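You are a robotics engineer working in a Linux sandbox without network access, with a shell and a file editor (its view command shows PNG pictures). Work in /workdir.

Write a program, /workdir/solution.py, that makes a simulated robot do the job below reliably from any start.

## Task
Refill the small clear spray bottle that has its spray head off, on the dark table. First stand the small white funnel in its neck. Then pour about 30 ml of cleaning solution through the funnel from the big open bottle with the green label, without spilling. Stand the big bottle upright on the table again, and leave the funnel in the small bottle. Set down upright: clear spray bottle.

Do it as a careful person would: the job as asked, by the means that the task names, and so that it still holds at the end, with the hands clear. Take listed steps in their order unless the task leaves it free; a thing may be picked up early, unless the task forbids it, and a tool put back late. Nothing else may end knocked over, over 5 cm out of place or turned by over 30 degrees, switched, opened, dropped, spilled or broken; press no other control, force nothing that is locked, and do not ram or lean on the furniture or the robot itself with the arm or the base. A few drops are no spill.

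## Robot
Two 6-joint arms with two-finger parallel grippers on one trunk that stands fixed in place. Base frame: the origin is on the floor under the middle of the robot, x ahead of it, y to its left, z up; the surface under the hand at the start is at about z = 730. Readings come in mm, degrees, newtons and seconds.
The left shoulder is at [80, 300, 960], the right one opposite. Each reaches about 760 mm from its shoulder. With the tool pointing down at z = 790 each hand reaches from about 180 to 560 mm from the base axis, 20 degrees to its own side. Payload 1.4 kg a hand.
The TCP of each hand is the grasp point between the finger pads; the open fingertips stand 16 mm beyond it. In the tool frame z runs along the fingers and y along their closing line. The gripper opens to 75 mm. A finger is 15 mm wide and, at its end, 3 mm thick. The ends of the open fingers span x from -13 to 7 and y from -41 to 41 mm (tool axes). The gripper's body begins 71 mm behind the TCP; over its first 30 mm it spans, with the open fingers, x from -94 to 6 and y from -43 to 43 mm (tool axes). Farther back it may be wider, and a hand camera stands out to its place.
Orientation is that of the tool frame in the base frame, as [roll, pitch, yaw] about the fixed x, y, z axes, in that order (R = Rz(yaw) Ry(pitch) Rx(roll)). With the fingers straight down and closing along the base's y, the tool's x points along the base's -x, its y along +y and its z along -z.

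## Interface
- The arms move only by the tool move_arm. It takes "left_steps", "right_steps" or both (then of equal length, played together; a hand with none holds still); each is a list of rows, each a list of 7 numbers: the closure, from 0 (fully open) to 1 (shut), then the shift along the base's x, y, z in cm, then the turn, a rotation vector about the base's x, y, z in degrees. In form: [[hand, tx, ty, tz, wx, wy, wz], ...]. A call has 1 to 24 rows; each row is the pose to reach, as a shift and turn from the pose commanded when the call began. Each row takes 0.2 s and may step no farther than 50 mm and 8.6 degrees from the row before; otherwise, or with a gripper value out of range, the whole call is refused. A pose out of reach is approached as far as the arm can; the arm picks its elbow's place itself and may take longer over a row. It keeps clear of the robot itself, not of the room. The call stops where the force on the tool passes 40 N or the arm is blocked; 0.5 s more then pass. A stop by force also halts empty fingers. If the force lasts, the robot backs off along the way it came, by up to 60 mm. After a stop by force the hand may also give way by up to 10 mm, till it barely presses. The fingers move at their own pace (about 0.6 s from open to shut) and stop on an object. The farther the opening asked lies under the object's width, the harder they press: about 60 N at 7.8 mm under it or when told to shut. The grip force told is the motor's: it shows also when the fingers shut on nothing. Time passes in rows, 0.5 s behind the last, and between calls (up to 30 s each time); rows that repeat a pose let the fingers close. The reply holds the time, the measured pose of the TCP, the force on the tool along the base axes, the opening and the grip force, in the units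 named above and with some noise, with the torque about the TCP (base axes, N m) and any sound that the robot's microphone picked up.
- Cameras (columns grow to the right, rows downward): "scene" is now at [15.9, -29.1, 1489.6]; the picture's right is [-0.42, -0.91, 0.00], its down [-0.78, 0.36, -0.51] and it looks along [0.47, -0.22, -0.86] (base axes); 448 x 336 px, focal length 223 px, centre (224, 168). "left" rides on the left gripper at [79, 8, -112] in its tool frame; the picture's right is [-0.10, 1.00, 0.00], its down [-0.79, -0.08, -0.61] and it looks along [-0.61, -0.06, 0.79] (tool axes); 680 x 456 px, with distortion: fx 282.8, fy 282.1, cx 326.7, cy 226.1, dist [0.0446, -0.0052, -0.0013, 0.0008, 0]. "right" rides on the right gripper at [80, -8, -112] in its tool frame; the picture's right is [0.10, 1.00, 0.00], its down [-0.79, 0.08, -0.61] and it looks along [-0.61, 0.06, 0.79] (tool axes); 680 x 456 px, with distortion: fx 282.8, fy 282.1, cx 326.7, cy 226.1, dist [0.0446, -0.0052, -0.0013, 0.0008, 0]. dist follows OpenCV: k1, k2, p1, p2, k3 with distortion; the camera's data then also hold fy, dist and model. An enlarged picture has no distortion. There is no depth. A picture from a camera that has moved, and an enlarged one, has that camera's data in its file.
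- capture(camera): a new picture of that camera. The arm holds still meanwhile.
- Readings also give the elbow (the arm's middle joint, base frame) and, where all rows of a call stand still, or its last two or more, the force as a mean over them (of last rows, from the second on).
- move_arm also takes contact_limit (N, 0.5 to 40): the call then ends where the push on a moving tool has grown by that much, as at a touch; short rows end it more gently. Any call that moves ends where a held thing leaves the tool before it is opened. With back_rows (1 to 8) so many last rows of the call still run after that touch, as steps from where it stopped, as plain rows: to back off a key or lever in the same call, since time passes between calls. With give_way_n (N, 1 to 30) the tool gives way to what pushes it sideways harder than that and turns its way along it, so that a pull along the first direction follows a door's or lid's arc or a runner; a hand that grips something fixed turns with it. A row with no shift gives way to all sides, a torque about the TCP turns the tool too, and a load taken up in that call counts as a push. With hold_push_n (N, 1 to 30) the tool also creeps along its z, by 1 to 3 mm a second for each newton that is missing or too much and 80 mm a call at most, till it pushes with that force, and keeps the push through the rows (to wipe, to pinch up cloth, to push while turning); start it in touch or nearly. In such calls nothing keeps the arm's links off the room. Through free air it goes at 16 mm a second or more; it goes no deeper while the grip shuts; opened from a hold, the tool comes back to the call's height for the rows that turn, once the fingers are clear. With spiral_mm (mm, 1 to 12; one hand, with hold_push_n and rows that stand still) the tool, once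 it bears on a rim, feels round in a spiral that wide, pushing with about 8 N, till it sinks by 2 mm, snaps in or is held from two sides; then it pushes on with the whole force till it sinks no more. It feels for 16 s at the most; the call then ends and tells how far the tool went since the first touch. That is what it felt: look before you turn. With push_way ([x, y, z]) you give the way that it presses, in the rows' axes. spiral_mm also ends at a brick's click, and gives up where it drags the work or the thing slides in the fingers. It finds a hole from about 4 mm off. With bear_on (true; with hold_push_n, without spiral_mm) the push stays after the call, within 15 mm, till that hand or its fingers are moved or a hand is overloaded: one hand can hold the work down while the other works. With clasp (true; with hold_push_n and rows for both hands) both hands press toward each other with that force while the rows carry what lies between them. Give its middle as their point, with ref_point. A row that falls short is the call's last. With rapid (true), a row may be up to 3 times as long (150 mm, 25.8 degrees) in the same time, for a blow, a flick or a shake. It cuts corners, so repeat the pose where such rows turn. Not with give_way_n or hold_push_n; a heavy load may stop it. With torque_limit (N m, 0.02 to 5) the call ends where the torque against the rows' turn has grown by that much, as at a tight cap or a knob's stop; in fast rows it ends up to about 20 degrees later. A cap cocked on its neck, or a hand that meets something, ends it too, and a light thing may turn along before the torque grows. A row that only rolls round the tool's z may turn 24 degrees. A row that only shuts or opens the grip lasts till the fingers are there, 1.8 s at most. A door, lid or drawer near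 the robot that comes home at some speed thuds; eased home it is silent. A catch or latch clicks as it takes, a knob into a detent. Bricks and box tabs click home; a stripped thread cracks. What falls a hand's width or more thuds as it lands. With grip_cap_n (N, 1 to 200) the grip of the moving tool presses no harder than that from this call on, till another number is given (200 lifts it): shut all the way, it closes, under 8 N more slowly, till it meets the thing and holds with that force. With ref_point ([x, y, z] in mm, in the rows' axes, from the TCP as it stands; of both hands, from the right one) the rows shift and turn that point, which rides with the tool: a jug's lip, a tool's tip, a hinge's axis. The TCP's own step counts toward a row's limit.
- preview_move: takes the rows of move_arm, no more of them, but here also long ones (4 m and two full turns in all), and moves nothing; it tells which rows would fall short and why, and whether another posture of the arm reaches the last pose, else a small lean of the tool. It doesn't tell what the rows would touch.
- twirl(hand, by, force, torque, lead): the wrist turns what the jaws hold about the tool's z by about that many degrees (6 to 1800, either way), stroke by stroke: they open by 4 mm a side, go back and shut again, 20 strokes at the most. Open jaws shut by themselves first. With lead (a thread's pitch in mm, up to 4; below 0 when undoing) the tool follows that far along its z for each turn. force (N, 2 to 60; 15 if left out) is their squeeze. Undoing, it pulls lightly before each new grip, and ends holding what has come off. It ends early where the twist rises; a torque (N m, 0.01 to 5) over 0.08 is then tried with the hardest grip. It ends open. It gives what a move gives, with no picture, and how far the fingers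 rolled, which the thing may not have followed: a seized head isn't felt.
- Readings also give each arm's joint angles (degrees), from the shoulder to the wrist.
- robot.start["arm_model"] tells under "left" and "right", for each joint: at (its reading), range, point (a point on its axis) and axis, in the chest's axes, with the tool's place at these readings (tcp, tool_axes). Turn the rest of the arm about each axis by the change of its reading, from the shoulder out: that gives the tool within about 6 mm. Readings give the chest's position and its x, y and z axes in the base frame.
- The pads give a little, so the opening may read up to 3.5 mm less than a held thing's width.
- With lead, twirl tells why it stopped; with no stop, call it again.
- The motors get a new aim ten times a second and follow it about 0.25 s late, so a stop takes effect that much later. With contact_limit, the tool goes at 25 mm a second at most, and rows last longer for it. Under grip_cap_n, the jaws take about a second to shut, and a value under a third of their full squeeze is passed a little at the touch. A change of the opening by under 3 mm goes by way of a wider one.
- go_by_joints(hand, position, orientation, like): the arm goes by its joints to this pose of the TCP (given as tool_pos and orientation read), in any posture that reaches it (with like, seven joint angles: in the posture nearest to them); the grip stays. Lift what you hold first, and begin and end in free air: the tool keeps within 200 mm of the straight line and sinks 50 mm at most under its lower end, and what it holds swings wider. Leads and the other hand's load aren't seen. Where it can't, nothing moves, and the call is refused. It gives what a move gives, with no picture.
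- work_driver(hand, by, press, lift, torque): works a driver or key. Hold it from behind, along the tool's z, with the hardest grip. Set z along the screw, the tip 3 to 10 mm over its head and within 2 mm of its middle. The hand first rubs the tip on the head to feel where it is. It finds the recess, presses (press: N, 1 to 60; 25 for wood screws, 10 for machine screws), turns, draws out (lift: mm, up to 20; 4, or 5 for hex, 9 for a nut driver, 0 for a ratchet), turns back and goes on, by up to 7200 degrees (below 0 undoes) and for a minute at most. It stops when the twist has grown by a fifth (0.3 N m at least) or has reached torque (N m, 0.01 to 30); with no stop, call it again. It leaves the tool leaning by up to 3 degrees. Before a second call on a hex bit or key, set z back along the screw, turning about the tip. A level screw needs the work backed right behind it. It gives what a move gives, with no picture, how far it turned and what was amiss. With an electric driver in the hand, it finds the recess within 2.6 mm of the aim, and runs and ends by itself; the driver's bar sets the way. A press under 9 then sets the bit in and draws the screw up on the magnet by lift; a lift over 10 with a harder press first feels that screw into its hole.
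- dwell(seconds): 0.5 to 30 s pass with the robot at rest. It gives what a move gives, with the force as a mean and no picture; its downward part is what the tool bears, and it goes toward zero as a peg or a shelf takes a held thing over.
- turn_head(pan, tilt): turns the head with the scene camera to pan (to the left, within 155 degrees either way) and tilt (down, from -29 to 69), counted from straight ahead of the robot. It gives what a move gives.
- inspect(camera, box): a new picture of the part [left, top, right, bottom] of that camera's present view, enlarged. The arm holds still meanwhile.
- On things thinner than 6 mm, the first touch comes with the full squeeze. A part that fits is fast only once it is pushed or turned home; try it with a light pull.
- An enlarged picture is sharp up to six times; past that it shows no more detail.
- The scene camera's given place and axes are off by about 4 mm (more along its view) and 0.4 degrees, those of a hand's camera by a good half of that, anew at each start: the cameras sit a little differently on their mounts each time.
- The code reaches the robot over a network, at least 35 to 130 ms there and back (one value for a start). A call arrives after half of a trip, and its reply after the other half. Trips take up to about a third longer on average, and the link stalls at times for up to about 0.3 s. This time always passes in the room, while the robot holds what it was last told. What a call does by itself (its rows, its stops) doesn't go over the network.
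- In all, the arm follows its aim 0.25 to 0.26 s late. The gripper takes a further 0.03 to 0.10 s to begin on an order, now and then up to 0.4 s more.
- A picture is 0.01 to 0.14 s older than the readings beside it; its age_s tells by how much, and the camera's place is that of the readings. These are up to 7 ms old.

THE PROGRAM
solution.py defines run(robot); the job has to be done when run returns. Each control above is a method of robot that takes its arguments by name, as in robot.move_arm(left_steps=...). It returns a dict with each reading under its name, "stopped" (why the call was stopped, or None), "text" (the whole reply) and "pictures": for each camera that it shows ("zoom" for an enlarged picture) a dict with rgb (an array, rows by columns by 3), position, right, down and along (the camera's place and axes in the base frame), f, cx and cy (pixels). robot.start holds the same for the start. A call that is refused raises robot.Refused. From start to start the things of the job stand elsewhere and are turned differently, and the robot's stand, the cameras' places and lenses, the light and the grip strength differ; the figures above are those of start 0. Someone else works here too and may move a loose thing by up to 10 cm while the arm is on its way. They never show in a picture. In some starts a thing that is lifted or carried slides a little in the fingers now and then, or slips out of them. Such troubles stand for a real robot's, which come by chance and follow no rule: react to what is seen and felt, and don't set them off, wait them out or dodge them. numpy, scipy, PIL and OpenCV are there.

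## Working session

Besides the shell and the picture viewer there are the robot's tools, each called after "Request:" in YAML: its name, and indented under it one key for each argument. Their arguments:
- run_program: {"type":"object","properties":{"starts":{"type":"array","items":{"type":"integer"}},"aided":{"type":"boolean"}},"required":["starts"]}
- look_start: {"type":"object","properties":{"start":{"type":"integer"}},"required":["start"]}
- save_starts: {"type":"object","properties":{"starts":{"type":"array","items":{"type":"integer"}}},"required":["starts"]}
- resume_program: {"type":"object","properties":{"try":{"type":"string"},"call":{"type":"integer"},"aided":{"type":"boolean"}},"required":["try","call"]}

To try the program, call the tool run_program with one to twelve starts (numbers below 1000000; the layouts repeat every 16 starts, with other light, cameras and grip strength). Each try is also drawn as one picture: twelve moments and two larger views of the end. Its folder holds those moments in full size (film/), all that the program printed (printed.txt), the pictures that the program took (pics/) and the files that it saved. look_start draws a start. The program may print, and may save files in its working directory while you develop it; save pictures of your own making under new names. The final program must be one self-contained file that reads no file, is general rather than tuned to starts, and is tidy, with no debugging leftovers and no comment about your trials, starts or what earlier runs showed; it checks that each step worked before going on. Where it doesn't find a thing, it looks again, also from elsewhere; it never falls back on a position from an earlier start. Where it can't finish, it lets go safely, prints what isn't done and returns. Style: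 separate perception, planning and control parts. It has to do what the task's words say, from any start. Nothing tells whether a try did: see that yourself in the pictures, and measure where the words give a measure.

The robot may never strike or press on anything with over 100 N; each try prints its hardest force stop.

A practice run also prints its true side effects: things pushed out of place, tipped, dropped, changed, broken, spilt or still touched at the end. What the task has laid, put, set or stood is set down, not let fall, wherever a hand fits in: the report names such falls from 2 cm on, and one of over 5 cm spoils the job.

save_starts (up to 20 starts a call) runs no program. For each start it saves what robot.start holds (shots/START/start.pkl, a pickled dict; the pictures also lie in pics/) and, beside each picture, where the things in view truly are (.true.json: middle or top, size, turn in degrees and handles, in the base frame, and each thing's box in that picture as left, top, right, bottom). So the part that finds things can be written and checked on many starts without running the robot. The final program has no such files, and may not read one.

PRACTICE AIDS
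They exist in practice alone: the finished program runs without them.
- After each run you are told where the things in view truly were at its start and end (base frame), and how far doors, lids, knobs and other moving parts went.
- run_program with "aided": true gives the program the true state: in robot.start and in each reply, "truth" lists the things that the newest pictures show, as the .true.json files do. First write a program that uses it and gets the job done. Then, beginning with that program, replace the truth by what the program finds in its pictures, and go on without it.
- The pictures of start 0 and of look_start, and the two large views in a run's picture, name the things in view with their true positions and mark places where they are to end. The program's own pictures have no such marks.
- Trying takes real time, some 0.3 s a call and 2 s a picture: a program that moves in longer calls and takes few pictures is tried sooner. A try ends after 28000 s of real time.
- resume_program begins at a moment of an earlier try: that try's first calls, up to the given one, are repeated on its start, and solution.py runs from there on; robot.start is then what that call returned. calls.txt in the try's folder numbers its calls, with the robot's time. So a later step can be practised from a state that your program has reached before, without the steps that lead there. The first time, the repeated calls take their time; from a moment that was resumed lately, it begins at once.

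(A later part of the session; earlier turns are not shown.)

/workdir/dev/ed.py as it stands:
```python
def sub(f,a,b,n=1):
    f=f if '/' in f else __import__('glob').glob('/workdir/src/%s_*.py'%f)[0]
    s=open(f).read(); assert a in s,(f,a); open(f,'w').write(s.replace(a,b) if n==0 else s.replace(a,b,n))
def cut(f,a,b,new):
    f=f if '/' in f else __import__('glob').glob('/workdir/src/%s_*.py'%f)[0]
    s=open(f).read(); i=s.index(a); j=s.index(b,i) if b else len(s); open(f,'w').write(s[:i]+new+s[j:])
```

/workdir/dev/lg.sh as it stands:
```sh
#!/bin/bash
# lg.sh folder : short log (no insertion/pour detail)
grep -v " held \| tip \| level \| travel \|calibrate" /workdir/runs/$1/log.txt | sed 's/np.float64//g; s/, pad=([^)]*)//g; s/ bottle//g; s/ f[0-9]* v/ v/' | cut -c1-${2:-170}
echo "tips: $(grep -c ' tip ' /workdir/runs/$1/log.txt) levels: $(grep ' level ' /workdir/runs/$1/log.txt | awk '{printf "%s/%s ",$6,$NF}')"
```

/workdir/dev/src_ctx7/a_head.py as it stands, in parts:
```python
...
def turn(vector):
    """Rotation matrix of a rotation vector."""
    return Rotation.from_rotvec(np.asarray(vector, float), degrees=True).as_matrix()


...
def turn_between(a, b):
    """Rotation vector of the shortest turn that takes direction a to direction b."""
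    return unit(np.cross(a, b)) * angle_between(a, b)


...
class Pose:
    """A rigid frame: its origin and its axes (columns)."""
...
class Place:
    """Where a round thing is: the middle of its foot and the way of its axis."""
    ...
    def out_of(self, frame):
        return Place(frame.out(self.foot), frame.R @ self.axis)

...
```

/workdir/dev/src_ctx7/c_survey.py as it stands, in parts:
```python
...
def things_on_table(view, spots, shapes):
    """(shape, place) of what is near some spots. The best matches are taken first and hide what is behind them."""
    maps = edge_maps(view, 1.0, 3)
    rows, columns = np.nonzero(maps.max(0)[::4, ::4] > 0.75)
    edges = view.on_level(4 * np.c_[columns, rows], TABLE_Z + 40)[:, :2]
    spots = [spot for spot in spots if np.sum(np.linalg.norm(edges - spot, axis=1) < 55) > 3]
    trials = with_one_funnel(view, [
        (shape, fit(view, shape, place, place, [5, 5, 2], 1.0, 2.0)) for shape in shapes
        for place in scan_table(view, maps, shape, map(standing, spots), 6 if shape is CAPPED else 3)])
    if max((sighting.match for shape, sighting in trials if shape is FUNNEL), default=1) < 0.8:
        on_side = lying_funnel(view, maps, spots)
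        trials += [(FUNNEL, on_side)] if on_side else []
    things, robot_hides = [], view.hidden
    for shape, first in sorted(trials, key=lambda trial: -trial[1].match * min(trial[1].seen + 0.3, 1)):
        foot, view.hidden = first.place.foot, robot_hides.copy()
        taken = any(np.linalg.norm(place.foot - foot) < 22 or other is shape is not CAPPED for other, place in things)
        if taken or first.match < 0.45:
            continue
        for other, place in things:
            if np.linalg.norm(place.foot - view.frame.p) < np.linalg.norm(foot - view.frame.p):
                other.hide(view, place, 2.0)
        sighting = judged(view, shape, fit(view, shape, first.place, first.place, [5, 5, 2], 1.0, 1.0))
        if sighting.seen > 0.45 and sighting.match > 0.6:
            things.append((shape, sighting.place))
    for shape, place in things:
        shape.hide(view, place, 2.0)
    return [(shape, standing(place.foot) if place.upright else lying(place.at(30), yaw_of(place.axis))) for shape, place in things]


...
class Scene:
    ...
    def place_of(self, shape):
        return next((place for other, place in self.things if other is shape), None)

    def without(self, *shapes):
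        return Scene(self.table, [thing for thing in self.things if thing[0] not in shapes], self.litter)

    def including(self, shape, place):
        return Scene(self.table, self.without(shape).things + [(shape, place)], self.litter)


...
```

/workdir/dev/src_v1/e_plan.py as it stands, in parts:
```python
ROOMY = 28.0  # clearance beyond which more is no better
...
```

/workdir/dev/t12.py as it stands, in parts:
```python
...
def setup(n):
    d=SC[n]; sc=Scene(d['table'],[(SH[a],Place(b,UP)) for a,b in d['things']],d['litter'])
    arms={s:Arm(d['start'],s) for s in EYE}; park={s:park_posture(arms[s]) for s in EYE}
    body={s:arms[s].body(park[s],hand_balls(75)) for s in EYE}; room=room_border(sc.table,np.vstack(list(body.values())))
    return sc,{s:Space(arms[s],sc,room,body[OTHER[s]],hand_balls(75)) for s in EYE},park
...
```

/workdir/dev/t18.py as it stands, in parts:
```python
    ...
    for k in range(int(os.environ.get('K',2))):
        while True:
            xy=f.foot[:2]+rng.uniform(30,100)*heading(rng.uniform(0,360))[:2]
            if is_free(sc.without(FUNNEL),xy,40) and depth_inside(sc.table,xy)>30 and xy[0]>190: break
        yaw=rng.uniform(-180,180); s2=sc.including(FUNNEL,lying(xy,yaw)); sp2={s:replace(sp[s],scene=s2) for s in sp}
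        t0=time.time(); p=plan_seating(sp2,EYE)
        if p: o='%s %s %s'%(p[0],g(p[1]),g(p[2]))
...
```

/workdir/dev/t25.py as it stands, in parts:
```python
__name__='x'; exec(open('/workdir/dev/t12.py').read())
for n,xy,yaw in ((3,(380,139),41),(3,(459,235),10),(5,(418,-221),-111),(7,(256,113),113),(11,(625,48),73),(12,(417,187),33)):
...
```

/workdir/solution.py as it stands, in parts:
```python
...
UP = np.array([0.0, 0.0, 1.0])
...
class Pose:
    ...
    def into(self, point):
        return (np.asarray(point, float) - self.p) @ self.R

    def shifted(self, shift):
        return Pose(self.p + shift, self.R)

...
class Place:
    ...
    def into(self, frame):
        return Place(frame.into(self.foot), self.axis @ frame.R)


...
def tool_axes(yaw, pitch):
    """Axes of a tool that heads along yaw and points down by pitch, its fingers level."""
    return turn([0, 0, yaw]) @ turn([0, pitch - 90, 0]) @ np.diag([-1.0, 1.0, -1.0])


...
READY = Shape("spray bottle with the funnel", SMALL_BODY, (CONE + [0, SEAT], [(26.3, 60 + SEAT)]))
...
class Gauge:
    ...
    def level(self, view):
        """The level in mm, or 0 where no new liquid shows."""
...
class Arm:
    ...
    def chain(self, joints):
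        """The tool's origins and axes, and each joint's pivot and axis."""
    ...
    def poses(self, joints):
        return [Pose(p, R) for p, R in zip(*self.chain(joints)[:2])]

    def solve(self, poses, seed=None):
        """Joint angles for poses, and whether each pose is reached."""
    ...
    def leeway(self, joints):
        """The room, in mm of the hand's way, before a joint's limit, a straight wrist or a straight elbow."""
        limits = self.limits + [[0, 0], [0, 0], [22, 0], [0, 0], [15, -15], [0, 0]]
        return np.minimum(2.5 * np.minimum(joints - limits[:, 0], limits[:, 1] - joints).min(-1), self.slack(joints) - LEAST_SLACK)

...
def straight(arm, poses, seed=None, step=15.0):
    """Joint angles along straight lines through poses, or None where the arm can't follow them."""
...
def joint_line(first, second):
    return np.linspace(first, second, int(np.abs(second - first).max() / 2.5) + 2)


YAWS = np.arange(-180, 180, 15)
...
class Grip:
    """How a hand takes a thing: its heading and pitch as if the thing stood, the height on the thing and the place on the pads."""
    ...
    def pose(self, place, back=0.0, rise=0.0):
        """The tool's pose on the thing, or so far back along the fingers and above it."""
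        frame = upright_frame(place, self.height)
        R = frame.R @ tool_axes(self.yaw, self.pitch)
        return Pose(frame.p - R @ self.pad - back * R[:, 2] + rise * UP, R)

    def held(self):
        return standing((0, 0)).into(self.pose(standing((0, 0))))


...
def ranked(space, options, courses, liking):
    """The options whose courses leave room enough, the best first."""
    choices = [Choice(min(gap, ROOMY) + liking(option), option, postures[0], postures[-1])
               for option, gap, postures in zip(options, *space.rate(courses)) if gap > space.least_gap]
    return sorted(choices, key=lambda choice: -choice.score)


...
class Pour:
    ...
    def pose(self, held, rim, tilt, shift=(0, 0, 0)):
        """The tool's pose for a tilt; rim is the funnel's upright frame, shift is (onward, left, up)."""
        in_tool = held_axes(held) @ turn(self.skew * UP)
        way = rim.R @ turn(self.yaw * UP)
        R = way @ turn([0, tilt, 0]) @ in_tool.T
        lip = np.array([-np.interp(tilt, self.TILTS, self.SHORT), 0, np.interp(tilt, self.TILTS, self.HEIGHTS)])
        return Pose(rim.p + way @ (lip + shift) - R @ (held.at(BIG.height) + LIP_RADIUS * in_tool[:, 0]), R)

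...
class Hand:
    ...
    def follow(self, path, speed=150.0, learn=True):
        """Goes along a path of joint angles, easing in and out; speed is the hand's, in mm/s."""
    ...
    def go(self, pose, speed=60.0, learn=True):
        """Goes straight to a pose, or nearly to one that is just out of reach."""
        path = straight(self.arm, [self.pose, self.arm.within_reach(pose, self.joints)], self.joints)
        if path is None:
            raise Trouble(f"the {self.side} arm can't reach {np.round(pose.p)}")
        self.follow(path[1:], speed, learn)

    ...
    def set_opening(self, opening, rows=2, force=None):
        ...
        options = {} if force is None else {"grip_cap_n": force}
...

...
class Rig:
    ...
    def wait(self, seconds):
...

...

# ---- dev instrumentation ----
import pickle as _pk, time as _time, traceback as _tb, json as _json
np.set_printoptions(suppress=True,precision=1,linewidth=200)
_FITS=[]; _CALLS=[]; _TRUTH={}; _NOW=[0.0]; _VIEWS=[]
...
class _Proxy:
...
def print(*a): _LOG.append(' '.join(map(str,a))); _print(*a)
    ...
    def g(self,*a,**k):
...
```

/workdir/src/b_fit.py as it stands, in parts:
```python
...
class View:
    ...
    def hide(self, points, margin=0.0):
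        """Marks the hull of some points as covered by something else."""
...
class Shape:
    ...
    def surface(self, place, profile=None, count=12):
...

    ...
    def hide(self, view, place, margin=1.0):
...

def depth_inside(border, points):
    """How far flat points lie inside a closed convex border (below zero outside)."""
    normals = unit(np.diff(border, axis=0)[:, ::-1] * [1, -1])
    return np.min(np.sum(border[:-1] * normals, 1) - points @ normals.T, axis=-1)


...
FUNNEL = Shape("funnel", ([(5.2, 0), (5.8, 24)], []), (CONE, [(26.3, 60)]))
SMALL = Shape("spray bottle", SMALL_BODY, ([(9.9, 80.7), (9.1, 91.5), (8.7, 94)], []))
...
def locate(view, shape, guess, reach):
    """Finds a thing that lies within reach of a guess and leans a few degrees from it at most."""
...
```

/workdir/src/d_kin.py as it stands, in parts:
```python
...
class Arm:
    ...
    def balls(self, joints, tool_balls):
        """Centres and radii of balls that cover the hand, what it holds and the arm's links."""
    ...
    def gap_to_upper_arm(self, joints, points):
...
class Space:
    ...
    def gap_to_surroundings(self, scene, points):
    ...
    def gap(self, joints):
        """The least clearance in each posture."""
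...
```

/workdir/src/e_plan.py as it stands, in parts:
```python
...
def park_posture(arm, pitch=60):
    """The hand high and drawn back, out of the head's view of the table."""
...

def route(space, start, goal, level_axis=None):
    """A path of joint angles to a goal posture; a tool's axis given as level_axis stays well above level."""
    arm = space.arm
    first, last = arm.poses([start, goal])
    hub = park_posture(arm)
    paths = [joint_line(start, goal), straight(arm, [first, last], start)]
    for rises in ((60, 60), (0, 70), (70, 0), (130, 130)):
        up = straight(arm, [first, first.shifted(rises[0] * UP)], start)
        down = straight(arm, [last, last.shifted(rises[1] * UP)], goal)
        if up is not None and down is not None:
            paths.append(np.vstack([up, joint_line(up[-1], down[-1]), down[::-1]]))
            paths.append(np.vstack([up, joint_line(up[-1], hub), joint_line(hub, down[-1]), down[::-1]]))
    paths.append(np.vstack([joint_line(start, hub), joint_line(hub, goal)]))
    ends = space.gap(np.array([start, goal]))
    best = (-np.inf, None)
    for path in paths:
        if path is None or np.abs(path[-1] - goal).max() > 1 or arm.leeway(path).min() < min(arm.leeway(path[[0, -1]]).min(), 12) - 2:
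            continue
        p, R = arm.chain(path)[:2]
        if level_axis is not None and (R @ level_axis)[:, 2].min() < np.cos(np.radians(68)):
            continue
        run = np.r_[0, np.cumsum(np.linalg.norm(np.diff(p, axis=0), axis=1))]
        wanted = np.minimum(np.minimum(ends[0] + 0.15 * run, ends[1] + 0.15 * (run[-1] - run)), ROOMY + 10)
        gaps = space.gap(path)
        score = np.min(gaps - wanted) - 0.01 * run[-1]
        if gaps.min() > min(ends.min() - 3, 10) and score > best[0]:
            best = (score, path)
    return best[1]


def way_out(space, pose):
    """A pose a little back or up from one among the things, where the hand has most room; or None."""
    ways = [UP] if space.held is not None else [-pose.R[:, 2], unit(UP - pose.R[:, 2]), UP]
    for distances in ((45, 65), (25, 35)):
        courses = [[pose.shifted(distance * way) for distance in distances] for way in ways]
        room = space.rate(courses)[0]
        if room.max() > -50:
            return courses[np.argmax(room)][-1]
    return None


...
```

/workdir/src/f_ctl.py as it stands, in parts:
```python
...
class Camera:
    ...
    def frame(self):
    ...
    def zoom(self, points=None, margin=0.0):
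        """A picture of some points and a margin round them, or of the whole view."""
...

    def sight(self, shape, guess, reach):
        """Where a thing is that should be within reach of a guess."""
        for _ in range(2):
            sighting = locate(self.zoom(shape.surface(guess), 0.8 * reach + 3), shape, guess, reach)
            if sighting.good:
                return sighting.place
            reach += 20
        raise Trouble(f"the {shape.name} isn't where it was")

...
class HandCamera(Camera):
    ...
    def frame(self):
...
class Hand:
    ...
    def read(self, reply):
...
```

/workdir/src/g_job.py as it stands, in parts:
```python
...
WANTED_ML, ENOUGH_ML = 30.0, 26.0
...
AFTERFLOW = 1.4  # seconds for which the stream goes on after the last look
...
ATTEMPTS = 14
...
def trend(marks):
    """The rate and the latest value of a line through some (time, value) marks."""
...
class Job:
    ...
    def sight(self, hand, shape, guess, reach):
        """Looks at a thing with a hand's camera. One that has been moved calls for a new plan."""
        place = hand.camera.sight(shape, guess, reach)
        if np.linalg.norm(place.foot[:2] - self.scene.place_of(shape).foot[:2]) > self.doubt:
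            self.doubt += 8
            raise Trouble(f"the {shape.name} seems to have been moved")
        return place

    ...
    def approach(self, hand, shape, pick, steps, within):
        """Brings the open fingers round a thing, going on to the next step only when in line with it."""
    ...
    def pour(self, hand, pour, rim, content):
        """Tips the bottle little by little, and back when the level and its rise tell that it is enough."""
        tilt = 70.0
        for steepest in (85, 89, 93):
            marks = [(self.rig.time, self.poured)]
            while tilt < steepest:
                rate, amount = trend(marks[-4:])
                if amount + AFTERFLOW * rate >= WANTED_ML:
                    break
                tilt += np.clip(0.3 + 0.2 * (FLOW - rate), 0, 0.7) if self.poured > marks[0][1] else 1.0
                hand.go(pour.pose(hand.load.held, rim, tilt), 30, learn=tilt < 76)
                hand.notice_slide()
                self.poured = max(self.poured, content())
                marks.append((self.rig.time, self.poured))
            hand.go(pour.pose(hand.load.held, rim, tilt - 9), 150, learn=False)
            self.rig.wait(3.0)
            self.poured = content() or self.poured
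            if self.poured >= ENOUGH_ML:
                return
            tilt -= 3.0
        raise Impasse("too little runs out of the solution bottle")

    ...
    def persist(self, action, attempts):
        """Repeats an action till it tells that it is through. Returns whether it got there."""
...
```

View /workdir/dev/m.png

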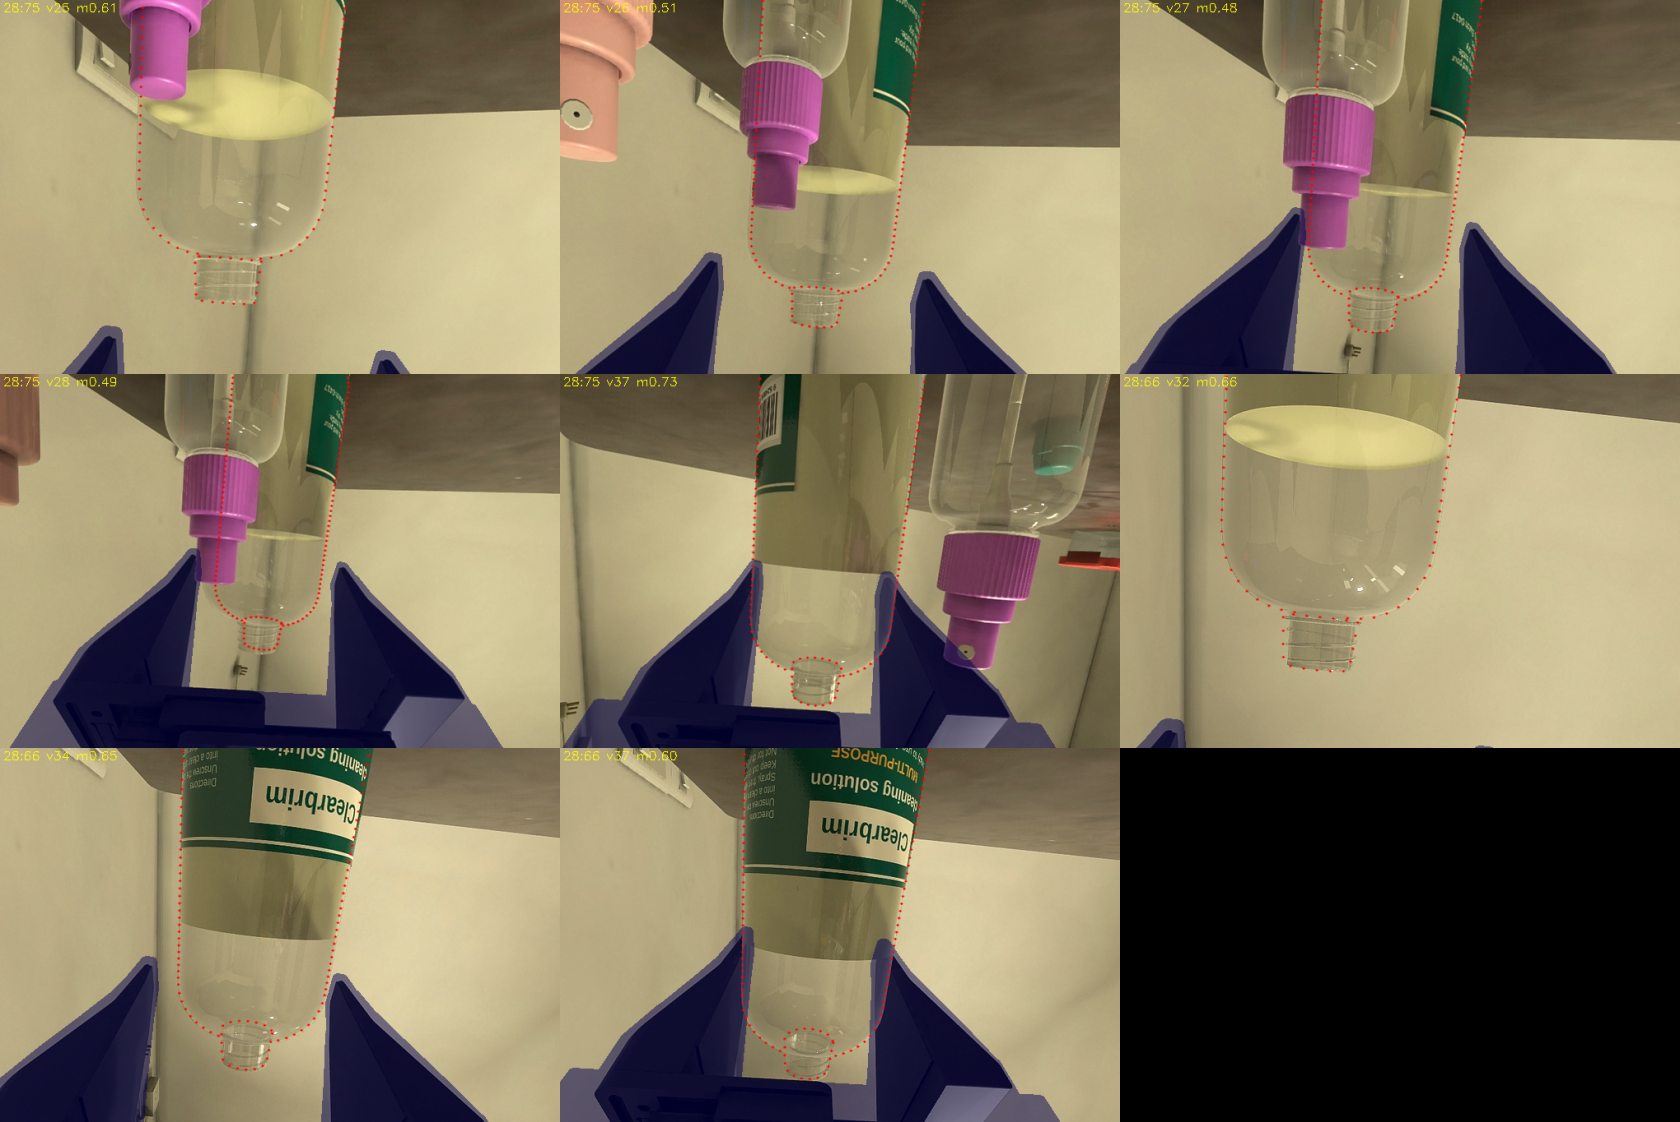

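```bash
cd /workdir && python3 - <<'EOF'
exec(open('dev/ed.py').read())
cut('f','    def sight(self, shape, guess, reach):','            if sighting.good','''    def sight(self, shape, guess, reach, others=()):
        """Where a thing is that should be within reach of a guess; others are (shape, place) of what may hide it."""
        for _ in range(2):
            view = self.zoom(shape.surface(guess), 0.8 * reach + 3)
            hide_nearer(view, others, guess)
            sighting = locate(view, shape, guess, reach)
''')
sub('c','''        for other, place in things:
            if np.linalg.norm(place.foot - view.frame.p) < np.linalg.norm(foot - view.frame.p):
                other.hide(view, place, 2.0)
''','''        hide_nearer(view, things, first.place)
''')
sub('b','''def depth_inside(''','''def hide_nearer(view, things, place):
    """Marks as covered those of some (shape, place) that are nearer to the camera than a place."""
    for shape, other in things:
        if np.linalg.norm(other.foot - view.frame.p) < np.linalg.norm(place.foot - view.frame.p):
            shape.hide(view, other, 2.0)


def depth_inside(''')
sub('g','''        place = hand.camera.sight(shape, guess, reach)
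        if np.linalg.norm(place.foot[:2] - self.scene.place_of(shape).foot[:2]) > self.doubt:
''','''        known = self.scene.place_of(shape)
        as_seen = Pose(guess.foot, turn(turn_between(known.axis, guess.axis)))
        others = [(other, Place(place.foot - known.foot, place.axis).out_of(as_seen)) for other, place in self.scene.without(shape).things]
        place = hand.camera.sight(shape, guess, reach, others)
        if np.linalg.norm(place.foot[:2] - known.foot[:2]) > self.doubt:
''')
sub('g','''            while tilt < steepest:
                rate, amount = trend(marks[-4:])
                if amount + AFTERFLOW * rate >= WANTED_ML:
                    break
''','''            while True:
                rate, amount = trend(marks[-4:])
                if amount + AFTERFLOW * rate >= WANTED_ML or tilt >= steepest + (3 if rate > 1 else 0):
                    break
''')
EOF
dev/lg.sh 028_start67;  dev/lg.sh 028_start76; grep " held " runs/028_start75/log.txt | sed -n '14,60p' | cut -c1-120 | awk 'NR%3==0'
```

```text
  7.8 #11 v2 survey [('solution', [480.0, 321.0]), ('spray', [453.0, 5.0]), ('capped', [453.0, 126.0]), ('capped', [489.0, 172.0]), ('funnel', [365.0, 212.0])]
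  7.8 #11 v2 plan ['right', '25 Grip(yaw=(60), pitch=55, height=57.0)', '28 45']
 32.6 #16 v4 sight right funnel [360.4 200.7 729. ] [2.6 0.6] s1.00 m0.95 F[362, 208, 760] t0
 35.4 #18 v5 sight right funnel [362.8 202.1 730.5] [2.6 0.7] s1.00 m0.95 F[362, 208, 760] t0
 37.3 #20 v6 sight right funnel [363.3 203.2 731. ] [2.5 0.7] s1.00 m0.92 F[362, 208, 760] t0
 39.2 #22 v7 sight right funnel [363.4 203.7 731.8] [2.7 0.9] s1.00 m0.94 F[362, 208, 760] t0
 44.9 #26 v8    go err [-1.4 -2.5 -9.6] [-0.7  0.4  0.1]
 83.8 #65 v23 survey [('solution', [480.0, 321.0]), ('capped', [489.0, 173.0]), ('capped', [453.0, 126.0]), ('spray with the funnel', [454.0, 5.0])]
 83.8 #65 v23 plan ['left', '21 Grip(yaw=(5), pitch=25, height=78)', '23 Pour(yaw=(0), skew=28)', '27 (array([ 293.9, -271.8,  886.3]),)']
107.6 #69 v25 sight right spray with the funnel [446.5  -2.3 717.5] [ 4.4 -0.3] s1.00 m0.91 (rigid 0.23 cone 0.87 body 0.91) S[451, 3, 777] t0
111.2 #71 v26 sight left solution [481.3 307.3 738.9] [-1.   2.2] s1.00 m0.75 B[476, 317, 808] t0
114.9 #73 v27 sight left solution [478.8 311.7 737. ] [-0.8  1.2] s0.61 m0.55 B[476, 317, 808] t0
117.0 #75 v28 sight left solution [476.9 314.9 735.8] [0.  1.1] s0.78 m0.56 B[476, 317, 808] t0
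119.0 #77 v29 sight left solution [477.8 316.7 737.8] [-1.3  1.3] s0.86 m0.66 B[476, 317, 808] t0
120.8 #79 v30 sight left solution [476.9 318.1 737.5] [-1.6  1.2] s0.57 m0.91 B[476, 317, 808] t0
122.5 #81 v31 sight left solution [476.7 317.8 737.4] [-1.6  1.1] s0.63 m0.86 B[476, 317, 808] t0
146.5 #98 v38 rim [451.9  -1.3 865.3] [1.1 4. ] F[451, 3, 828] t0 centre-rim [-88.3   2.9  34.6]
146.5 #99 v39 sight right spray with the funnel [446.4  -2.1 717.2] [ 4.4 -0.4] s1.00 m0.90 (rigid 0.88 cone 0.90 body 0.83) S[451, 3, 777] t0
217.7 #180 v81 survey [('solution', [481.0, 322.0]), ('capped', [489.0, 173.0]), ('capped', [453.0, 126.0]), ('spray with the funnel', [453.0, 5.0])]
Done: the funnel stands in the spray, which holds about 33 ml.
tips: 13 levels: 0.0/t73 0.0/t74 0.0/t75 0.0/t76 0.0/t77 0.0/t78 0.0/t78 0.0/t78 0.0/t79 5.75/t80 9.0/t81 14.5/t82 19.5/t82 28.0/t83 32.0/t83 35.75/t83 40.5/t84 44.75/t84 49.25/t76 
  7.4 #14 v2 survey [('solution', [530.0, 302.0]), ('spray', [484.0, 67.0]), ('capped', [509.0, 194.0]), ('capped', [474.0, 148.0]), ('funnel', [359.0, 189.0])]
  7.4 #14 v2 plan ['left', '27 Grip(yaw=(-15), pitch=70, height=57.0)', '27 -15']
 29.8 #18 v4 sight left funnel [354.7 197.  725.1] [ 2.3 -2.6] s1.00 m0.98 F[358, 188, 760] t0
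 32.3 #20 v5 sight left funnel [357.  194.1 726.1] [ 2.3 -2.6] s1.00 m0.94 F[358, 188, 760] t0
 34.1 #22 v6 sight left funnel [358.  192.7 727. ] [ 2.3 -2.7] s1.00 m0.95 F[358, 188, 760] t0
 35.9 #24 v7 sight left funnel [357.9 193.1 727.2] [ 2.9 -3. ] s1.00 m0.92 F[358, 188, 760] t0
 72.5 #64 v20 survey [('solution', [530.0, 302.0]), ('capped', [509.0, 194.0]), ('capped', [474.0, 148.0]), ('spray with the funnel', [485.0, 68.0])]
 72.5 #64 v20 plan ['left', '21 Grip(yaw=(0), pitch=25, height=78)', '23 Pour(yaw=(15), skew=28)', '31 (array([ 287.3, -274.1,  913.6]),)']
 94.1 #66 v21 sight right spray with the funnel [484.5  72.2 752.7] [-1.4 -2.5] s1.00 m0.86 (rigid 0.32 cone 0.86 body 0.86) S[483, 66, 777] t0
 97.7 #68 v22 sight left solution [522.1 306.2 716. ] [ 3.2 -1.8] s1.00 m0.73 B[528, 299, 808] t0
100.9 #70 v23 sight left solution [526.4 302.8 717.4] [ 2.7 -1.5] s0.69 m0.70 B[528, 299, 808] t0
102.6 #72 v24 sight left solution [527.8 301.2 717.6] [ 3.  -1.6] s0.84 m0.67 B[528, 299, 808] t0
103.9 #74 v25 sight left solution [531.9 300.7 717.7] [ 1.6 -1.3] s0.80 m0.66 B[528, 299, 808] t0
105.8 #76 v26 sight left solution [532.1 301.4 718.3] [ 1.4 -1.2] s0.87 m0.70 B[528, 299, 808] t0
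107.5 #78 v27 sight left solution [532.5 300.4 719.3] [ 1.3 -1.2] s0.70 m0.83 B[528, 299, 808] t0
108.8 #80 v28 sight left solution [532.2 298.2 719.2] [ 1.3 -1.2] s0.66 m0.83 B[528, 299, 808] t0
131.3 #94 v33 rim [487.4  66.6 854.8] [ 1.5 -2. ] F[483, 66, 828] t1 centre-rim [-84.7 -21.6  34.6]
131.3 #95 v34 sight right spray with the funnel [484.9  71.5 752.7] [-1.6 -2.5] s1.00 m0.92 (rigid 0.89 cone 0.92 body 0.84) S[483, 66, 777] t0
198.8 #179 v76 survey [('solution', [534.0, 298.0]), ('capped', [509.0, 194.0]), ('capped', [474.0, 148.0]), ('spray with the funnel', [484.0, 68.0])]
Done: the funnel stands in the spray, which holds about 32 ml.
tips: 10 levels: 0.0/t71 0.0/t72 0.0/t73 0.0/t74 0.0/t75 0.0/t76 0.0/t77 0.0/t78 0.0/t79 0.0/t80 8.5/t81 12.5/t82 20.0/t82 26.25/t83 29.5/t83 34.0/t83 37.75/t83 42.75/t84 47.0/t76 
192.1 #118 f203 v40 held [28.  -0.  11.8] [-51.2   0.1 -25.7] s0.55 m0.79 open 61.8 47.7 | at [581.1  -0.6 919.1] t58.6 
200.1 #129 f223 v47 held [27.5  0.1 12. ] [-51.4   0.3 -25.4] s0.55 m0.90 open 61.8 47.2 | at [521.5  -5.8 889.6] t72.1 
204.4 #138 f229 v53 held [27.5  0.1 12.1] [-51.3   0.2 -25.5] s0.55 m0.88 open 61.8 47.3 | at [521.7  -5.5 891.7] t75.1 
208.8 #147 f235 v59 held [27.6  0.1 12. ] [-51.4   0.3 -25.4] s0.55 m0.86 open 61.8 47.3 | at [522.5  -6.1 890.4] t77.7 
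213.1 #156 f241 v65 held [27.7  0.1 12. ] [-51.3   0.2 -25.5] s0.55 m0.85 open 61.8 47.2 | at [522.2  -5.7 892.9] t80.9 
217.0 #165 f247 v71 held [27.7  0.  12. ] [-51.3   0.2 -25.5] s0.55 m0.85 open 61.6 47.1 | at [522.3  -6.4 892.9] t82.4 
220.9 #174 f253 v77 held [27.8  0.  11.9] [-51.2   0.2 -25.6] s0.55 m0.86 open 61.6 47.0 | at [520.7  -6.3 893.5] t83.5 
250.3 #189 f259 v83 held [26.9  0.  12.2] [-51.5   0.2 -25.2] s0.55 m0.67 open 61.6 46.8 | at [ 758.1 -230.   861.4] t2.
```

```bash
cd /workdir && sed -i 's/^AFTERFLOW = 1.4  # .*/AFTERFLOW = 1.7  # seconds of flow that follow the last look, on average/' src/g_job.py && tail -3 runs/028_start76/calls.txt | cut -c1-150 && cat > dev/e15.py <<'EOF'

REPLAY=('028_start76',179)
def run(robot):
    job=Job(robot); job.persist(job.next_step, ATTEMPTS); print('poured',job.poured)
    ready=job.scene.place_of(READY); best=[]
    for side,hand in job.hands.items():
        space=replace(job.space(hand),scene=job.scene.without(READY))
        grips=[Grip(y,p,50,(-3,0,0)) for p in (40,46) for y in YAWS]
        best+=[(c,hand) for c in ranked(grips,*space.rate([[g.pose(ready,*s) for s in ((70,40),(50,0),(0,0),(0,120))] for g in grips]),lambda g:0)[:1]]
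    pick,hand=max(best,key=lambda b:b[0].score); print(pick.how,pick.score,hand.side)
    place=job.approach(hand,READY,pick,((50,10),(22,0),(0,0)),(5,3,5))
    hand.set_opening(42,2,30); hand.set_opening(20,6); held=place.into(hand.pose)
    hand.go(hand.pose.shifted(150*UP),60)
    hand.follow(joint_line(hand.joints,hand.arm.solve([Pose(np.array([380,60.,960]),tool_axes(-30 if hand.side=='left' else 30,45))])[0][0])[1:],80)
    rng=np.random.default_rng(0); Q=hand.joints+rng.uniform(-1,1,(4000,6))*[10,25,30,90,40,90]
    Q=Q[(hand.arm.leeway(Q)>15)]; p,R=hand.arm.chain(Q)[:2]; ok=(p[:,2]>900)&(p[:,2]<1000)&(p[:,0]>260)
    Q=Q[ok]; z=(R[ok]@held.axis)[:,2]; q=Q[z.argmin()]; print('tilt',np.degrees(np.arccos(z.min())),q)
    hand.follow(joint_line(hand.joints,q)[1:],60,learn=False); job.rig.wait(10); print(hand.opening); hand.camera.zoom()
EOF
python3 - <<'EOF'
s=open('/workdir/runs/028_start76/solution.py').read(); i=s.index('\n\n# ---- dev instrumentation')
open('/workdir/solution.py','w').write(s[:i]+open('/workdir/dev/e15.py').read()+s[i:])
EOF
python3 -m py_compile solution.py
```

```text
177 199.3 s inspect
178 199.3 s inspect
179 199.4 s inspect
```

Request:
resume_program:
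  try: "028_start76"
  call: 179
  aided: true

```text
start 76: the program ran to its end; ended at 199 s after 0 calls; force stops 0; side effects: none; picture: runs/029_start76/film.png
truly, at the start (base frame, mm): small white funnel middle [358.0, 188.0, 760.0], turned 158.0 degrees; white-topped spray bottle middle [483.0, 66.0, 777.0], turned -79.0 degrees; solution bottle middle [528.0, 299.0, 808.0], turned -23.0 degrees; dark table top [253.0, 595.0, 730.0], turned -135.0 degrees; pink spray button middle [473.0, 146.0, 837.0], slid to -0.0 (shut 0.0, open 5.0); pink spray head middle [473.0, 146.0, 805.0], turned -95.0 degrees; purple spray button middle [508.0, 192.0, 837.0], slid to -0.0 (shut 0.0, open 5.0); purple spray head middle [508.0, 192.0, 805.0], turned 15.0 degrees; dip tube of the white head middle [410.0, 126.0, 736.0], turned to 0.1 degrees (shut -32.0, open 32.0); pink-topped spray bottle middle [473.0, 146.0, 776.0], turned -95.0 degrees; white spray button middle [383.0, 48.0, 740.0], slid to -0.0 (shut 0.0, open 5.0); white spray head middle [393.0, 78.0, 740.0], turned 161.0 degrees; dip tube of the pink head middle [474.0, 150.0, 756.0], turned to -0.1 degrees (shut -32.0, open 32.0); purple-topped spray bottle middle [508.0, 192.0, 776.0], turned 15.0 degrees; dip tube of the purple head middle [506.0, 189.0, 756.0], turned to -0.1 degrees (shut -32.0, open 32.0)
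truly, at the end (base frame, mm): small white funnel middle [483.0, 66.0, 828.0], turned 172.0 degrees; white-topped spray bottle middle [483.0, 66.0, 777.0], turned -79.0 degrees; solution bottle middle [533.0, 295.0, 808.0], turned -24.0 degrees; dark table top [253.0, 595.0, 730.0], turned -135.0 degrees; pink spray button middle [473.0, 146.0, 837.0], slid to -0.0 (shut 0.0, open 5.0); purple spray button middle [508.0, 192.0, 837.0], slid to -0.0 (shut 0.0, open 5.0); pink spray head middle [473.0, 146.0, 805.0], turned -95.0 degrees; purple spray head middle [508.0, 192.0, 805.0], turned 15.0 degrees; pink-topped spray bottle middle [473.0, 146.0, 776.0], turned -95.0 degrees; dip tube of the white head middle [410.0, 126.0, 736.0], turned to 0.1 degrees (shut -32.0, open 32.0); purple-topped spray bottle middle [508.0, 192.0, 776.0], turned 15.0 degrees; dip tube of the pink head middle [474.0, 150.0, 756.0], turned to -0.1 degrees (shut -32.0, open 32.0)
truly, parts that move: pink spray button slides from 0 (shut) to 5 (open) mm: -0 at the start, -0 to -0 on the way, -0 at the end; purple spray button slides from 0 (shut) to 5 (open) mm: -0 at the start, -0 to -0 on the way, -0 at the end; dip tube of the white head turns from -32 (shut) to 32 (open) degrees: 0.1 at the start, 0.1 to 0.1 on the way, 0.1 at the end; white spray button slides from 0 (shut) to 5 (open) mm: -0 at the start, -0 to -0 on the way, -0 at the end; dip tube of the pink head turns from -32 (shut) to 32 (open) degrees: -0.1 at the start, -0.1 to -0.1 on the way, -0.1 at the end; dip tube of the purple head turns from -32 (shut) to 32 (open) degrees: -0.1 at the start, -0.1 to -0.1 on the way, -0.1 at the end; flip lid of the solution bottle turns from 0 (shut) to 150 (open) degrees: -0 at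 the start, -0 to -0 on the way, -0 at the end
replayed; aim off by 0.0
replayed; aim off by 0.0
poured 31.68
Traceback (most recent call last):
  File "solution.py", line 1918, in run
    try: _run(_Proxy(robot))
         ~~~~^^^^^^^^^^^^^^^
  File "solution.py", line 1819, in run
    best+=[(c,hand) for c in ranked(grips,*space.rate([[g.pose(ready,*s) for s in ((70,40),(50,0),(0,0),(0,120))] for g in grips]),lambda g:0)[:1]]
                             ~~~~~~^^^^^^^^^^^^^^^^^^^^^^^^^^^^^^^^^^^^^^^^^^^^^^^^^^^^^^^^^^^^^^^^^^^^^^^^^^^^^^^^^^^^^^^^^^^^^^^^^^^^^^^^^^^
  File "solution.py", line 924, in ranked
    for option, gap, postures in zip(options, *space.rate(courses)) if gap > space.least_gap]
                                               ^^^^^^^^^^
AttributeError: 'list' object has no attribute 'rate'

real 41 cpu 41
```

```bash
cd /workdir && sed -i 's/ranked(grips,\*space.rate(\[\[g.pose(ready,\*s) for s in ((70,40),(50,0),(0,0),(0,120))\] for g in grips\]),lambda/ranked(space,grips,[[g.pose(ready,*s) for s in ((70,40),(50,0),(0,0),(0,120))] for g in grips],lambda/' solution.py dev/e15.py && python3 -m py_compile solution.py && grep -c "ranked(space,grips" solution.py
```

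```text
1
```

Request:
resume_program:
  try: "028_start76"
  call: 179
  aided: true

```text
start 76: the program ran to its end; ended at 231 s after 2 calls; force stops 0; side effects: none; picture: runs/030_start76/film.png
truly, at the start (base frame, mm): small white funnel middle [358.0, 188.0, 760.0], turned 158.0 degrees; white-topped spray bottle middle [483.0, 66.0, 777.0], turned -79.0 degrees; solution bottle middle [528.0, 299.0, 808.0], turned -23.0 degrees; dark table top [253.0, 595.0, 730.0], turned -135.0 degrees; pink spray button middle [473.0, 146.0, 837.0], slid to -0.0 (shut 0.0, open 5.0); pink spray head middle [473.0, 146.0, 805.0], turned -95.0 degrees; purple spray button middle [508.0, 192.0, 837.0], slid to -0.0 (shut 0.0, open 5.0); purple spray head middle [508.0, 192.0, 805.0], turned 15.0 degrees; dip tube of the white head middle [410.0, 126.0, 736.0], turned to 0.1 degrees (shut -32.0, open 32.0); pink-topped spray bottle middle [473.0, 146.0, 776.0], turned -95.0 degrees; white spray button middle [383.0, 48.0, 740.0], slid to -0.0 (shut 0.0, open 5.0); white spray head middle [393.0, 78.0, 740.0], turned 161.0 degrees; dip tube of the pink head middle [474.0, 150.0, 756.0], turned to -0.1 degrees (shut -32.0, open 32.0); purple-topped spray bottle middle [508.0, 192.0, 776.0], turned 15.0 degrees; dip tube of the purple head middle [506.0, 189.0, 756.0], turned to -0.1 degrees (shut -32.0, open 32.0)
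truly, at the end (base frame, mm): small white funnel middle [483.0, 66.0, 828.0], turned 172.0 degrees; white-topped spray bottle middle [483.0, 66.0, 777.0], turned -79.0 degrees; solution bottle middle [533.0, 295.0, 808.0], turned -24.0 degrees; dark table top [253.0, 595.0, 730.0], turned -135.0 degrees; pink spray button middle [473.0, 146.0, 837.0], slid to -0.0 (shut 0.0, open 5.0); purple spray button middle [508.0, 192.0, 837.0], slid to -0.0 (shut 0.0, open 5.0); pink spray head middle [473.0, 146.0, 805.0], turned -95.0 degrees; purple spray head middle [508.0, 192.0, 805.0], turned 15.0 degrees; pink-topped spray bottle middle [473.0, 146.0, 776.0], turned -95.0 degrees; dip tube of the white head middle [410.0, 126.0, 736.0], turned to 0.1 degrees (shut -32.0, open 32.0); purple-topped spray bottle middle [508.0, 192.0, 776.0], turned 15.0 degrees; dip tube of the pink head middle [474.0, 150.0, 756.0], turned to -0.1 degrees (shut -32.0, open 32.0)
truly, parts that move: pink spray button slides from 0 (shut) to 5 (open) mm: -0 at the start, -0 to -0 on the way, -0 at the end; purple spray button slides from 0 (shut) to 5 (open) mm: -0 at the start, -0 to -0 on the way, -0 at the end; dip tube of the white head turns from -32 (shut) to 32 (open) degrees: 0.1 at the start, 0.1 to 0.1 on the way, 0.1 at the end; white spray button slides from 0 (shut) to 5 (open) mm: -0 at the start, -0 to -0 on the way, -0 at the end; dip tube of the pink head turns from -32 (shut) to 32 (open) degrees: -0.1 at the start, -0.1 to -0.1 on the way, -0.1 at the end; dip tube of the purple head turns from -32 (shut) to 32 (open) degrees: -0.1 at the start, -0.1 to -0.1 on the way, -0.1 at the end
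replayed; aim off by 0.0
replayed; aim off by 0.0
poured 31.68
Grip(yaw=np.int64(60), pitch=40, height=50, pad=(-3, 0, 0)) 28.0 right
Traceback (most recent call last):
  File "solution.py", line 1918, in run
    try: _run(_Proxy(robot))
         ~~~~^^^^^^^^^^^^^^^
  File "solution.py", line 1821, in run
    place=job.approach(hand,READY,pick,((50,10),(22,0),(0,0)),(5,3,5))
  File "solution.py", line 1524, in approach
    self.travel(hand, pick.posture)
    ~~~~~~~~~~~^^^^^^^^^^^^^^^^^^^^
  File "solution.py", line 1873, in g
    r=f(self,*a,**k); after(self,r,*a,**k); return r
  File "solution.py", line 1499, in travel
    raise Trouble(f"the {hand.side} arm has no clear way")
<run_path>.Trouble: the right arm has no clear way

real 70 cpu 42
```

```bash
cd /workdir && cat > dev/t27.py <<'EOF'
__name__='x'; exec(open('/workdir/dev/t12.py').read())
sc,sp,park=setup(12); sc=sc.without(FUNNEL,SMALL).including(READY,sc.place_of(SMALL)); S=replace(sp['right'],scene=sc); r=sc.place_of(READY)
G=Grip(60,40,50,(-3,0,0)); q,ok=S.arm.solve([G.pose(r,70,40)]); print(q,ok,S.gap(q),S.arm.leeway(q))
for pitch in (60,33): 
    st=park_posture(S.arm,pitch); print(pitch,route(S,st,q[0]) is not None, S.gap(joint_line(st,q[0])).round())
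EOF
python3 dev/t27.py; cat runs/030_start76/log.txt | tail -22 | head -8 | cut -c1-150
```

```text
[[ 34.45  30.11 105.89  -3.08  70.71 -17.08]] [ True] [28.05] [134.28]
60 True [37. 31. 25. 19. 14.  9.  5.  2. -1. -4. -6. -7. -8. -8. -8. -7. -5. -3. -1.  2.  6. 10. 15. 20. 25. 31. 38. 45. 51. 57. 59. 48. 38. 31. 28.]
33 False [ 10.  14.   8.   4.  -1.  -4.  -7. -10. -11. -13. -13. -13. -12. -10.  -8.  -5.  -1.   4.   9.  14.  21.  28.  35.  42.  49.  57.  54.  41.  31.  28.]
replayed; aim off by 0.0
replayed; aim off by 0.0
198.8 #179 f235 v76 survey [('solution bottle', [534.0, 298.0]), ('capped bottle', [509.0, 194.0]), ('capped bottle', [474.0, 148.0]), ('spray bottle 
poured 31.68
Grip(yaw=np.int64(60), pitch=40, height=50, pad=(-3, 0, 0)) 28.0 right
231.3 #180 f235 v76 travel right [ 292.9 -294.7 1129.2] lag [ 0.4 -0.3 -0.2  0.4  0.5  0.1]
231.3 #181 f236 v77 calibrate True [  79.3   -6.4 -110.6] s1.00 m1.00
Traceback (most recent call last):
```

```bash
cd /workdir && cat >> dev/t27.py <<'EOF'
st=park_posture(S.arm,33); P=joint_line(st,q[0]); c,r=S.arm.balls(P,S.hand)
for i in (0,10):
    g1=S.gap_to_surroundings(S.scene,c[i])-r; g2=S.arm.gap_to_upper_arm(P[i:i+1],c[i:i+1,:len(S.hand)])[0]-r[:len(S.hand)]
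    print(P[i].round(),g1.min().round(),c[i][g1.argmin()].round(),'room',depth_inside(S.room,c[i][g1.argmin()][:2]).round(),g2.min().round())
print(S.room.round().tolist())
EOF
python3 dev/t27.py | tail -3
```

```text
[  2. -41. 112.  52.  92.   1.] 10.0 [ -94. -306. 1159.] room 58.0 91.0
[ 13. -17. 110.  33.  85.  -5.] -13.0 [ 423. -250. 1186.] room 1.0 154.0
[[1063.0, 531.0], [845.0, 753.0], [787.0, 774.0], [129.0, 871.0], [94.0, 861.0], [-6.0, 801.0], [-51.0, 743.0], [-154.0, 305.0], [-154.0, -305.0], [-142.0, -349.0], [-75.0, -415.0], [157.0, -415.0], [293.0, -391.0], [1063.0, 436.0], [1072.0, 471.0], [1063.0, 531.0]]
```

```bash
cd /workdir && python3 - <<'EOF'
exec(open('dev/ed.py').read())
cut('e','def route(','def way_out','''def path_score(space, path, level_axis):
    """How good a path of joint angles is: roomy, short, and with a tool's level_axis well above level."""
    p, R = space.arm.chain(path)[:2]
    leeways = space.arm.leeway(path)
    if leeways.min() < min(*leeways[[0, -1]], 12) - 2 or (level_axis is not None and (R @ level_axis)[:, 2].min() < np.cos(np.radians(68))):
        return -np.inf
    gaps, run = space.gap(path), np.r_[0, np.cumsum(np.linalg.norm(np.diff(p, axis=0), axis=1))]
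    wanted = np.minimum(np.minimum(gaps[0] + 0.15 * run, gaps[-1] + 0.15 * (run[-1] - run)), ROOMY + 10)
    return np.min(gaps - wanted) - 0.01 * run[-1] if gaps.min() > min(*gaps[[0, -1]] - 3, 10) else -np.inf


def route(space, start, goal, level_axis=None):
    """A clear path of joint angles to a goal posture, or None. Detours are tried only where the plain ways fail."""
    def by_way_of(postures, up, down):
        stations = [up[-1], *postures, down[-1]]
        return np.vstack([up, *map(joint_line, stations, stations[1:]), down[::-1]])

    arm = space.arm
    first, last = arm.poses([start, goal])
    lifts = [(straight(arm, [first, first.shifted(early * UP)], start), straight(arm, [last, last.shifted(late * UP)], goal))
             for early, late in ((0, 0), (60, 60), (0, 70), (70, 0), (130, 130))]
    lifts = [(up, down) for up, down in lifts if up is not None and down is not None]
    plain = [straight(arm, [first, last], start)] + [by_way_of(hub, *lift) for lift in lifts for hub in ([], [park_posture(arm)])]
    asides = (start + goal) / 2 + np.random.default_rng(0).uniform(-1, 1, (40, 6)) * (25, 30, 30, 35, 25, 30)
    for paths in (plain, (by_way_of([aside], *lift) for aside in asides for lift in lifts[:2])):
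        scored = [(path_score(space, path, level_axis), path) for path in paths if path is not None and np.abs(path[-1] - goal).max() < 1]
        score, path = max(scored, key=lambda pair: pair[0], default=(-np.inf, None))
        if score > -np.inf:
            return path
    return None


''')
s=open('solution.py').read(); e=open('src/e_plan.py').read()
i=s.index('def route('); j=s.index('def way_out'); new=e[e.index('def path_score'):e.index('def way_out')]
new=new.replace('def route(','def route2(')
s=s[:j]+new+s[j:]; s=s.replace("    ready=job.scene.place_of(READY); best=[]","    globals()['route']=route2\n    ready=job.scene.place_of(READY); best=[]")
open('solution.py','w').write(s)
EOF
time python3 dev/t27.py | head -3 | cut -c1-60
```

```text
[[ 34.45  30.11 105.89  -3.08  70.71 -17.08]] [ True] [28.05
60 True [37. 31. 25. 19. 14.  9.  5.  2. -1. -4. -6. -7. -8.
33 True [ 10.  14.   8.   4.  -1.  -4.  -7. -10. -11. -13. -
real	0m1.231s
user	0m1.388s
sys	0m0.083s
```

Request:
resume_program:
  try: "028_start76"
  call: 179
  aided: true

```text
start 76: the program ran to its end; ended at 283 s after 21 calls; force stops 0; side effects: funnel is still touched; picture: runs/031_start76/film.png
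truly, at the start (base frame, mm): small white funnel middle [358.0, 188.0, 760.0], turned 158.0 degrees; white-topped spray bottle middle [483.0, 66.0, 777.0], turned -79.0 degrees; solution bottle middle [528.0, 299.0, 808.0], turned -23.0 degrees; dark table top [253.0, 595.0, 730.0], turned -135.0 degrees; pink spray button middle [473.0, 146.0, 837.0], slid to -0.0 (shut 0.0, open 5.0); pink spray head middle [473.0, 146.0, 805.0], turned -95.0 degrees; purple spray button middle [508.0, 192.0, 837.0], slid to -0.0 (shut 0.0, open 5.0); purple spray head middle [508.0, 192.0, 805.0], turned 15.0 degrees; dip tube of the white head middle [410.0, 126.0, 736.0], turned to 0.1 degrees (shut -32.0, open 32.0); pink-topped spray bottle middle [473.0, 146.0, 776.0], turned -95.0 degrees; white spray button middle [383.0, 48.0, 740.0], slid to -0.0 (shut 0.0, open 5.0); white spray head middle [393.0, 78.0, 740.0], turned 161.0 degrees; dip tube of the pink head middle [474.0, 150.0, 756.0], turned to -0.1 degrees (shut -32.0, open 32.0); purple-topped spray bottle middle [508.0, 192.0, 776.0], turned 15.0 degrees; dip tube of the purple head middle [506.0, 189.0, 756.0], turned to -0.1 degrees (shut -32.0, open 32.0)
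truly, at the end (base frame, mm): small white funnel middle [307.0, -217.0, 935.0], turned -172.0 degrees; white-topped spray bottle middle [483.0, 66.0, 777.0], turned -79.0 degrees; solution bottle middle [533.0, 295.0, 808.0], turned -24.0 degrees; dark table top [253.0, 595.0, 730.0], turned -135.0 degrees; white spray button middle [383.0, 48.0, 740.0], slid to -0.0 (shut 0.0, open 5.0); pink spray button middle [473.0, 146.0, 837.0], slid to -0.0 (shut 0.0, open 5.0); white spray head middle [393.0, 78.0, 740.0], turned 161.0 degrees; purple spray button middle [508.0, 192.0, 837.0], slid to -0.0 (shut 0.0, open 5.0); pink spray head middle [473.0, 146.0, 805.0], turned -95.0 degrees; purple spray head middle [508.0, 192.0, 805.0], turned 15.0 degrees; pink-topped spray bottle middle [473.0, 146.0, 776.0], turned -95.0 degrees; dip tube of the white head middle [410.0, 126.0, 736.0], turned to 0.1 degrees (shut -32.0, open 32.0); purple-topped spray bottle middle [508.0, 192.0, 776.0], turned 15.0 degrees; dip tube of the pink head middle [474.0, 150.0, 756.0], turned to -0.1 degrees (shut -32.0, open 32.0)
truly, parts that move: pink spray button slides from 0 (shut) to 5 (open) mm: -0 at the start, -0 to -0 on the way, -0 at the end; purple spray button slides from 0 (shut) to 5 (open) mm: -0 at the start, -0 to -0 on the way, -0 at the end; dip tube of the white head turns from -32 (shut) to 32 (open) degrees: 0.1 at the start, 0.1 to 0.1 on the way, 0.1 at the end; white spray button slides from 0 (shut) to 5 (open) mm: -0 at the start, -0 to -0 on the way, -0 at the end; dip tube of the pink head turns from -32 (shut) to 32 (open) degrees: -0.1 at the start, -0.1 to -0.1 on the way, -0.1 at the end; dip tube of the purple head turns from -32 (shut) to 32 (open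) degrees: -0.1 at the start, -0.1 to -0.1 on the way, -0.1 at the end; flip lid of the solution bottle turns from 0 (shut) to 150 (open) degrees: -0 at the start, -0 to -0 on the way, -0 at the end
replayed; aim off by 0.0
replayed; aim off by 0.0
poured 31.68
Grip(yaw=np.int64(60), pitch=40, height=50, pad=(-3, 0, 0)) 28.0 right
tilt 107.48549269902598 [ 45.8  17.8 120.6  70.6 141.2 -44.5]
42.7
real 178 cpu 40
```

```bash
cd /workdir && python3 - <<'EOF'
s=open('solution.py').read()
s=s.replace("""    hand.go(hand.pose.shifted(150*UP),60)
""","""    hand.go(hand.pose.shifted(70*UP),60); hand.go(hand.pose.shifted([-110,-20,0]),90); hand.set_opening(75,4)
    job.scene=job.scene.without(READY).including(SMALL,ready)
    place=job.approach(hand,SMALL,pick,((50,10),(22,0),(0,0)),(5,3,5))
    hand.set_opening(42,2,30); hand.set_opening(20,6); held=place.into(hand.pose); print(hand.opening)
    hand.go(hand.pose.shifted(150*UP),60)
""")
s=s.replace("(4000,6))*[10,25,30,90,40,90]","(60000,6))*[20,40,50,110,60,130]").replace("ok=(p[:,2]>900)&(p[:,2]<1000)&(p[:,0]>260)","ok=(p[:,2]>900)&(p[:,2]<1020)&(p[:,0]>260)&(p[:,1]>-60)&(p[:,1]<120)&(R[:,2,2]<0)")
open('solution.py','w').write(s)
EOF
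python3 -m py_compile solution.py
```

```text
(no output)
```

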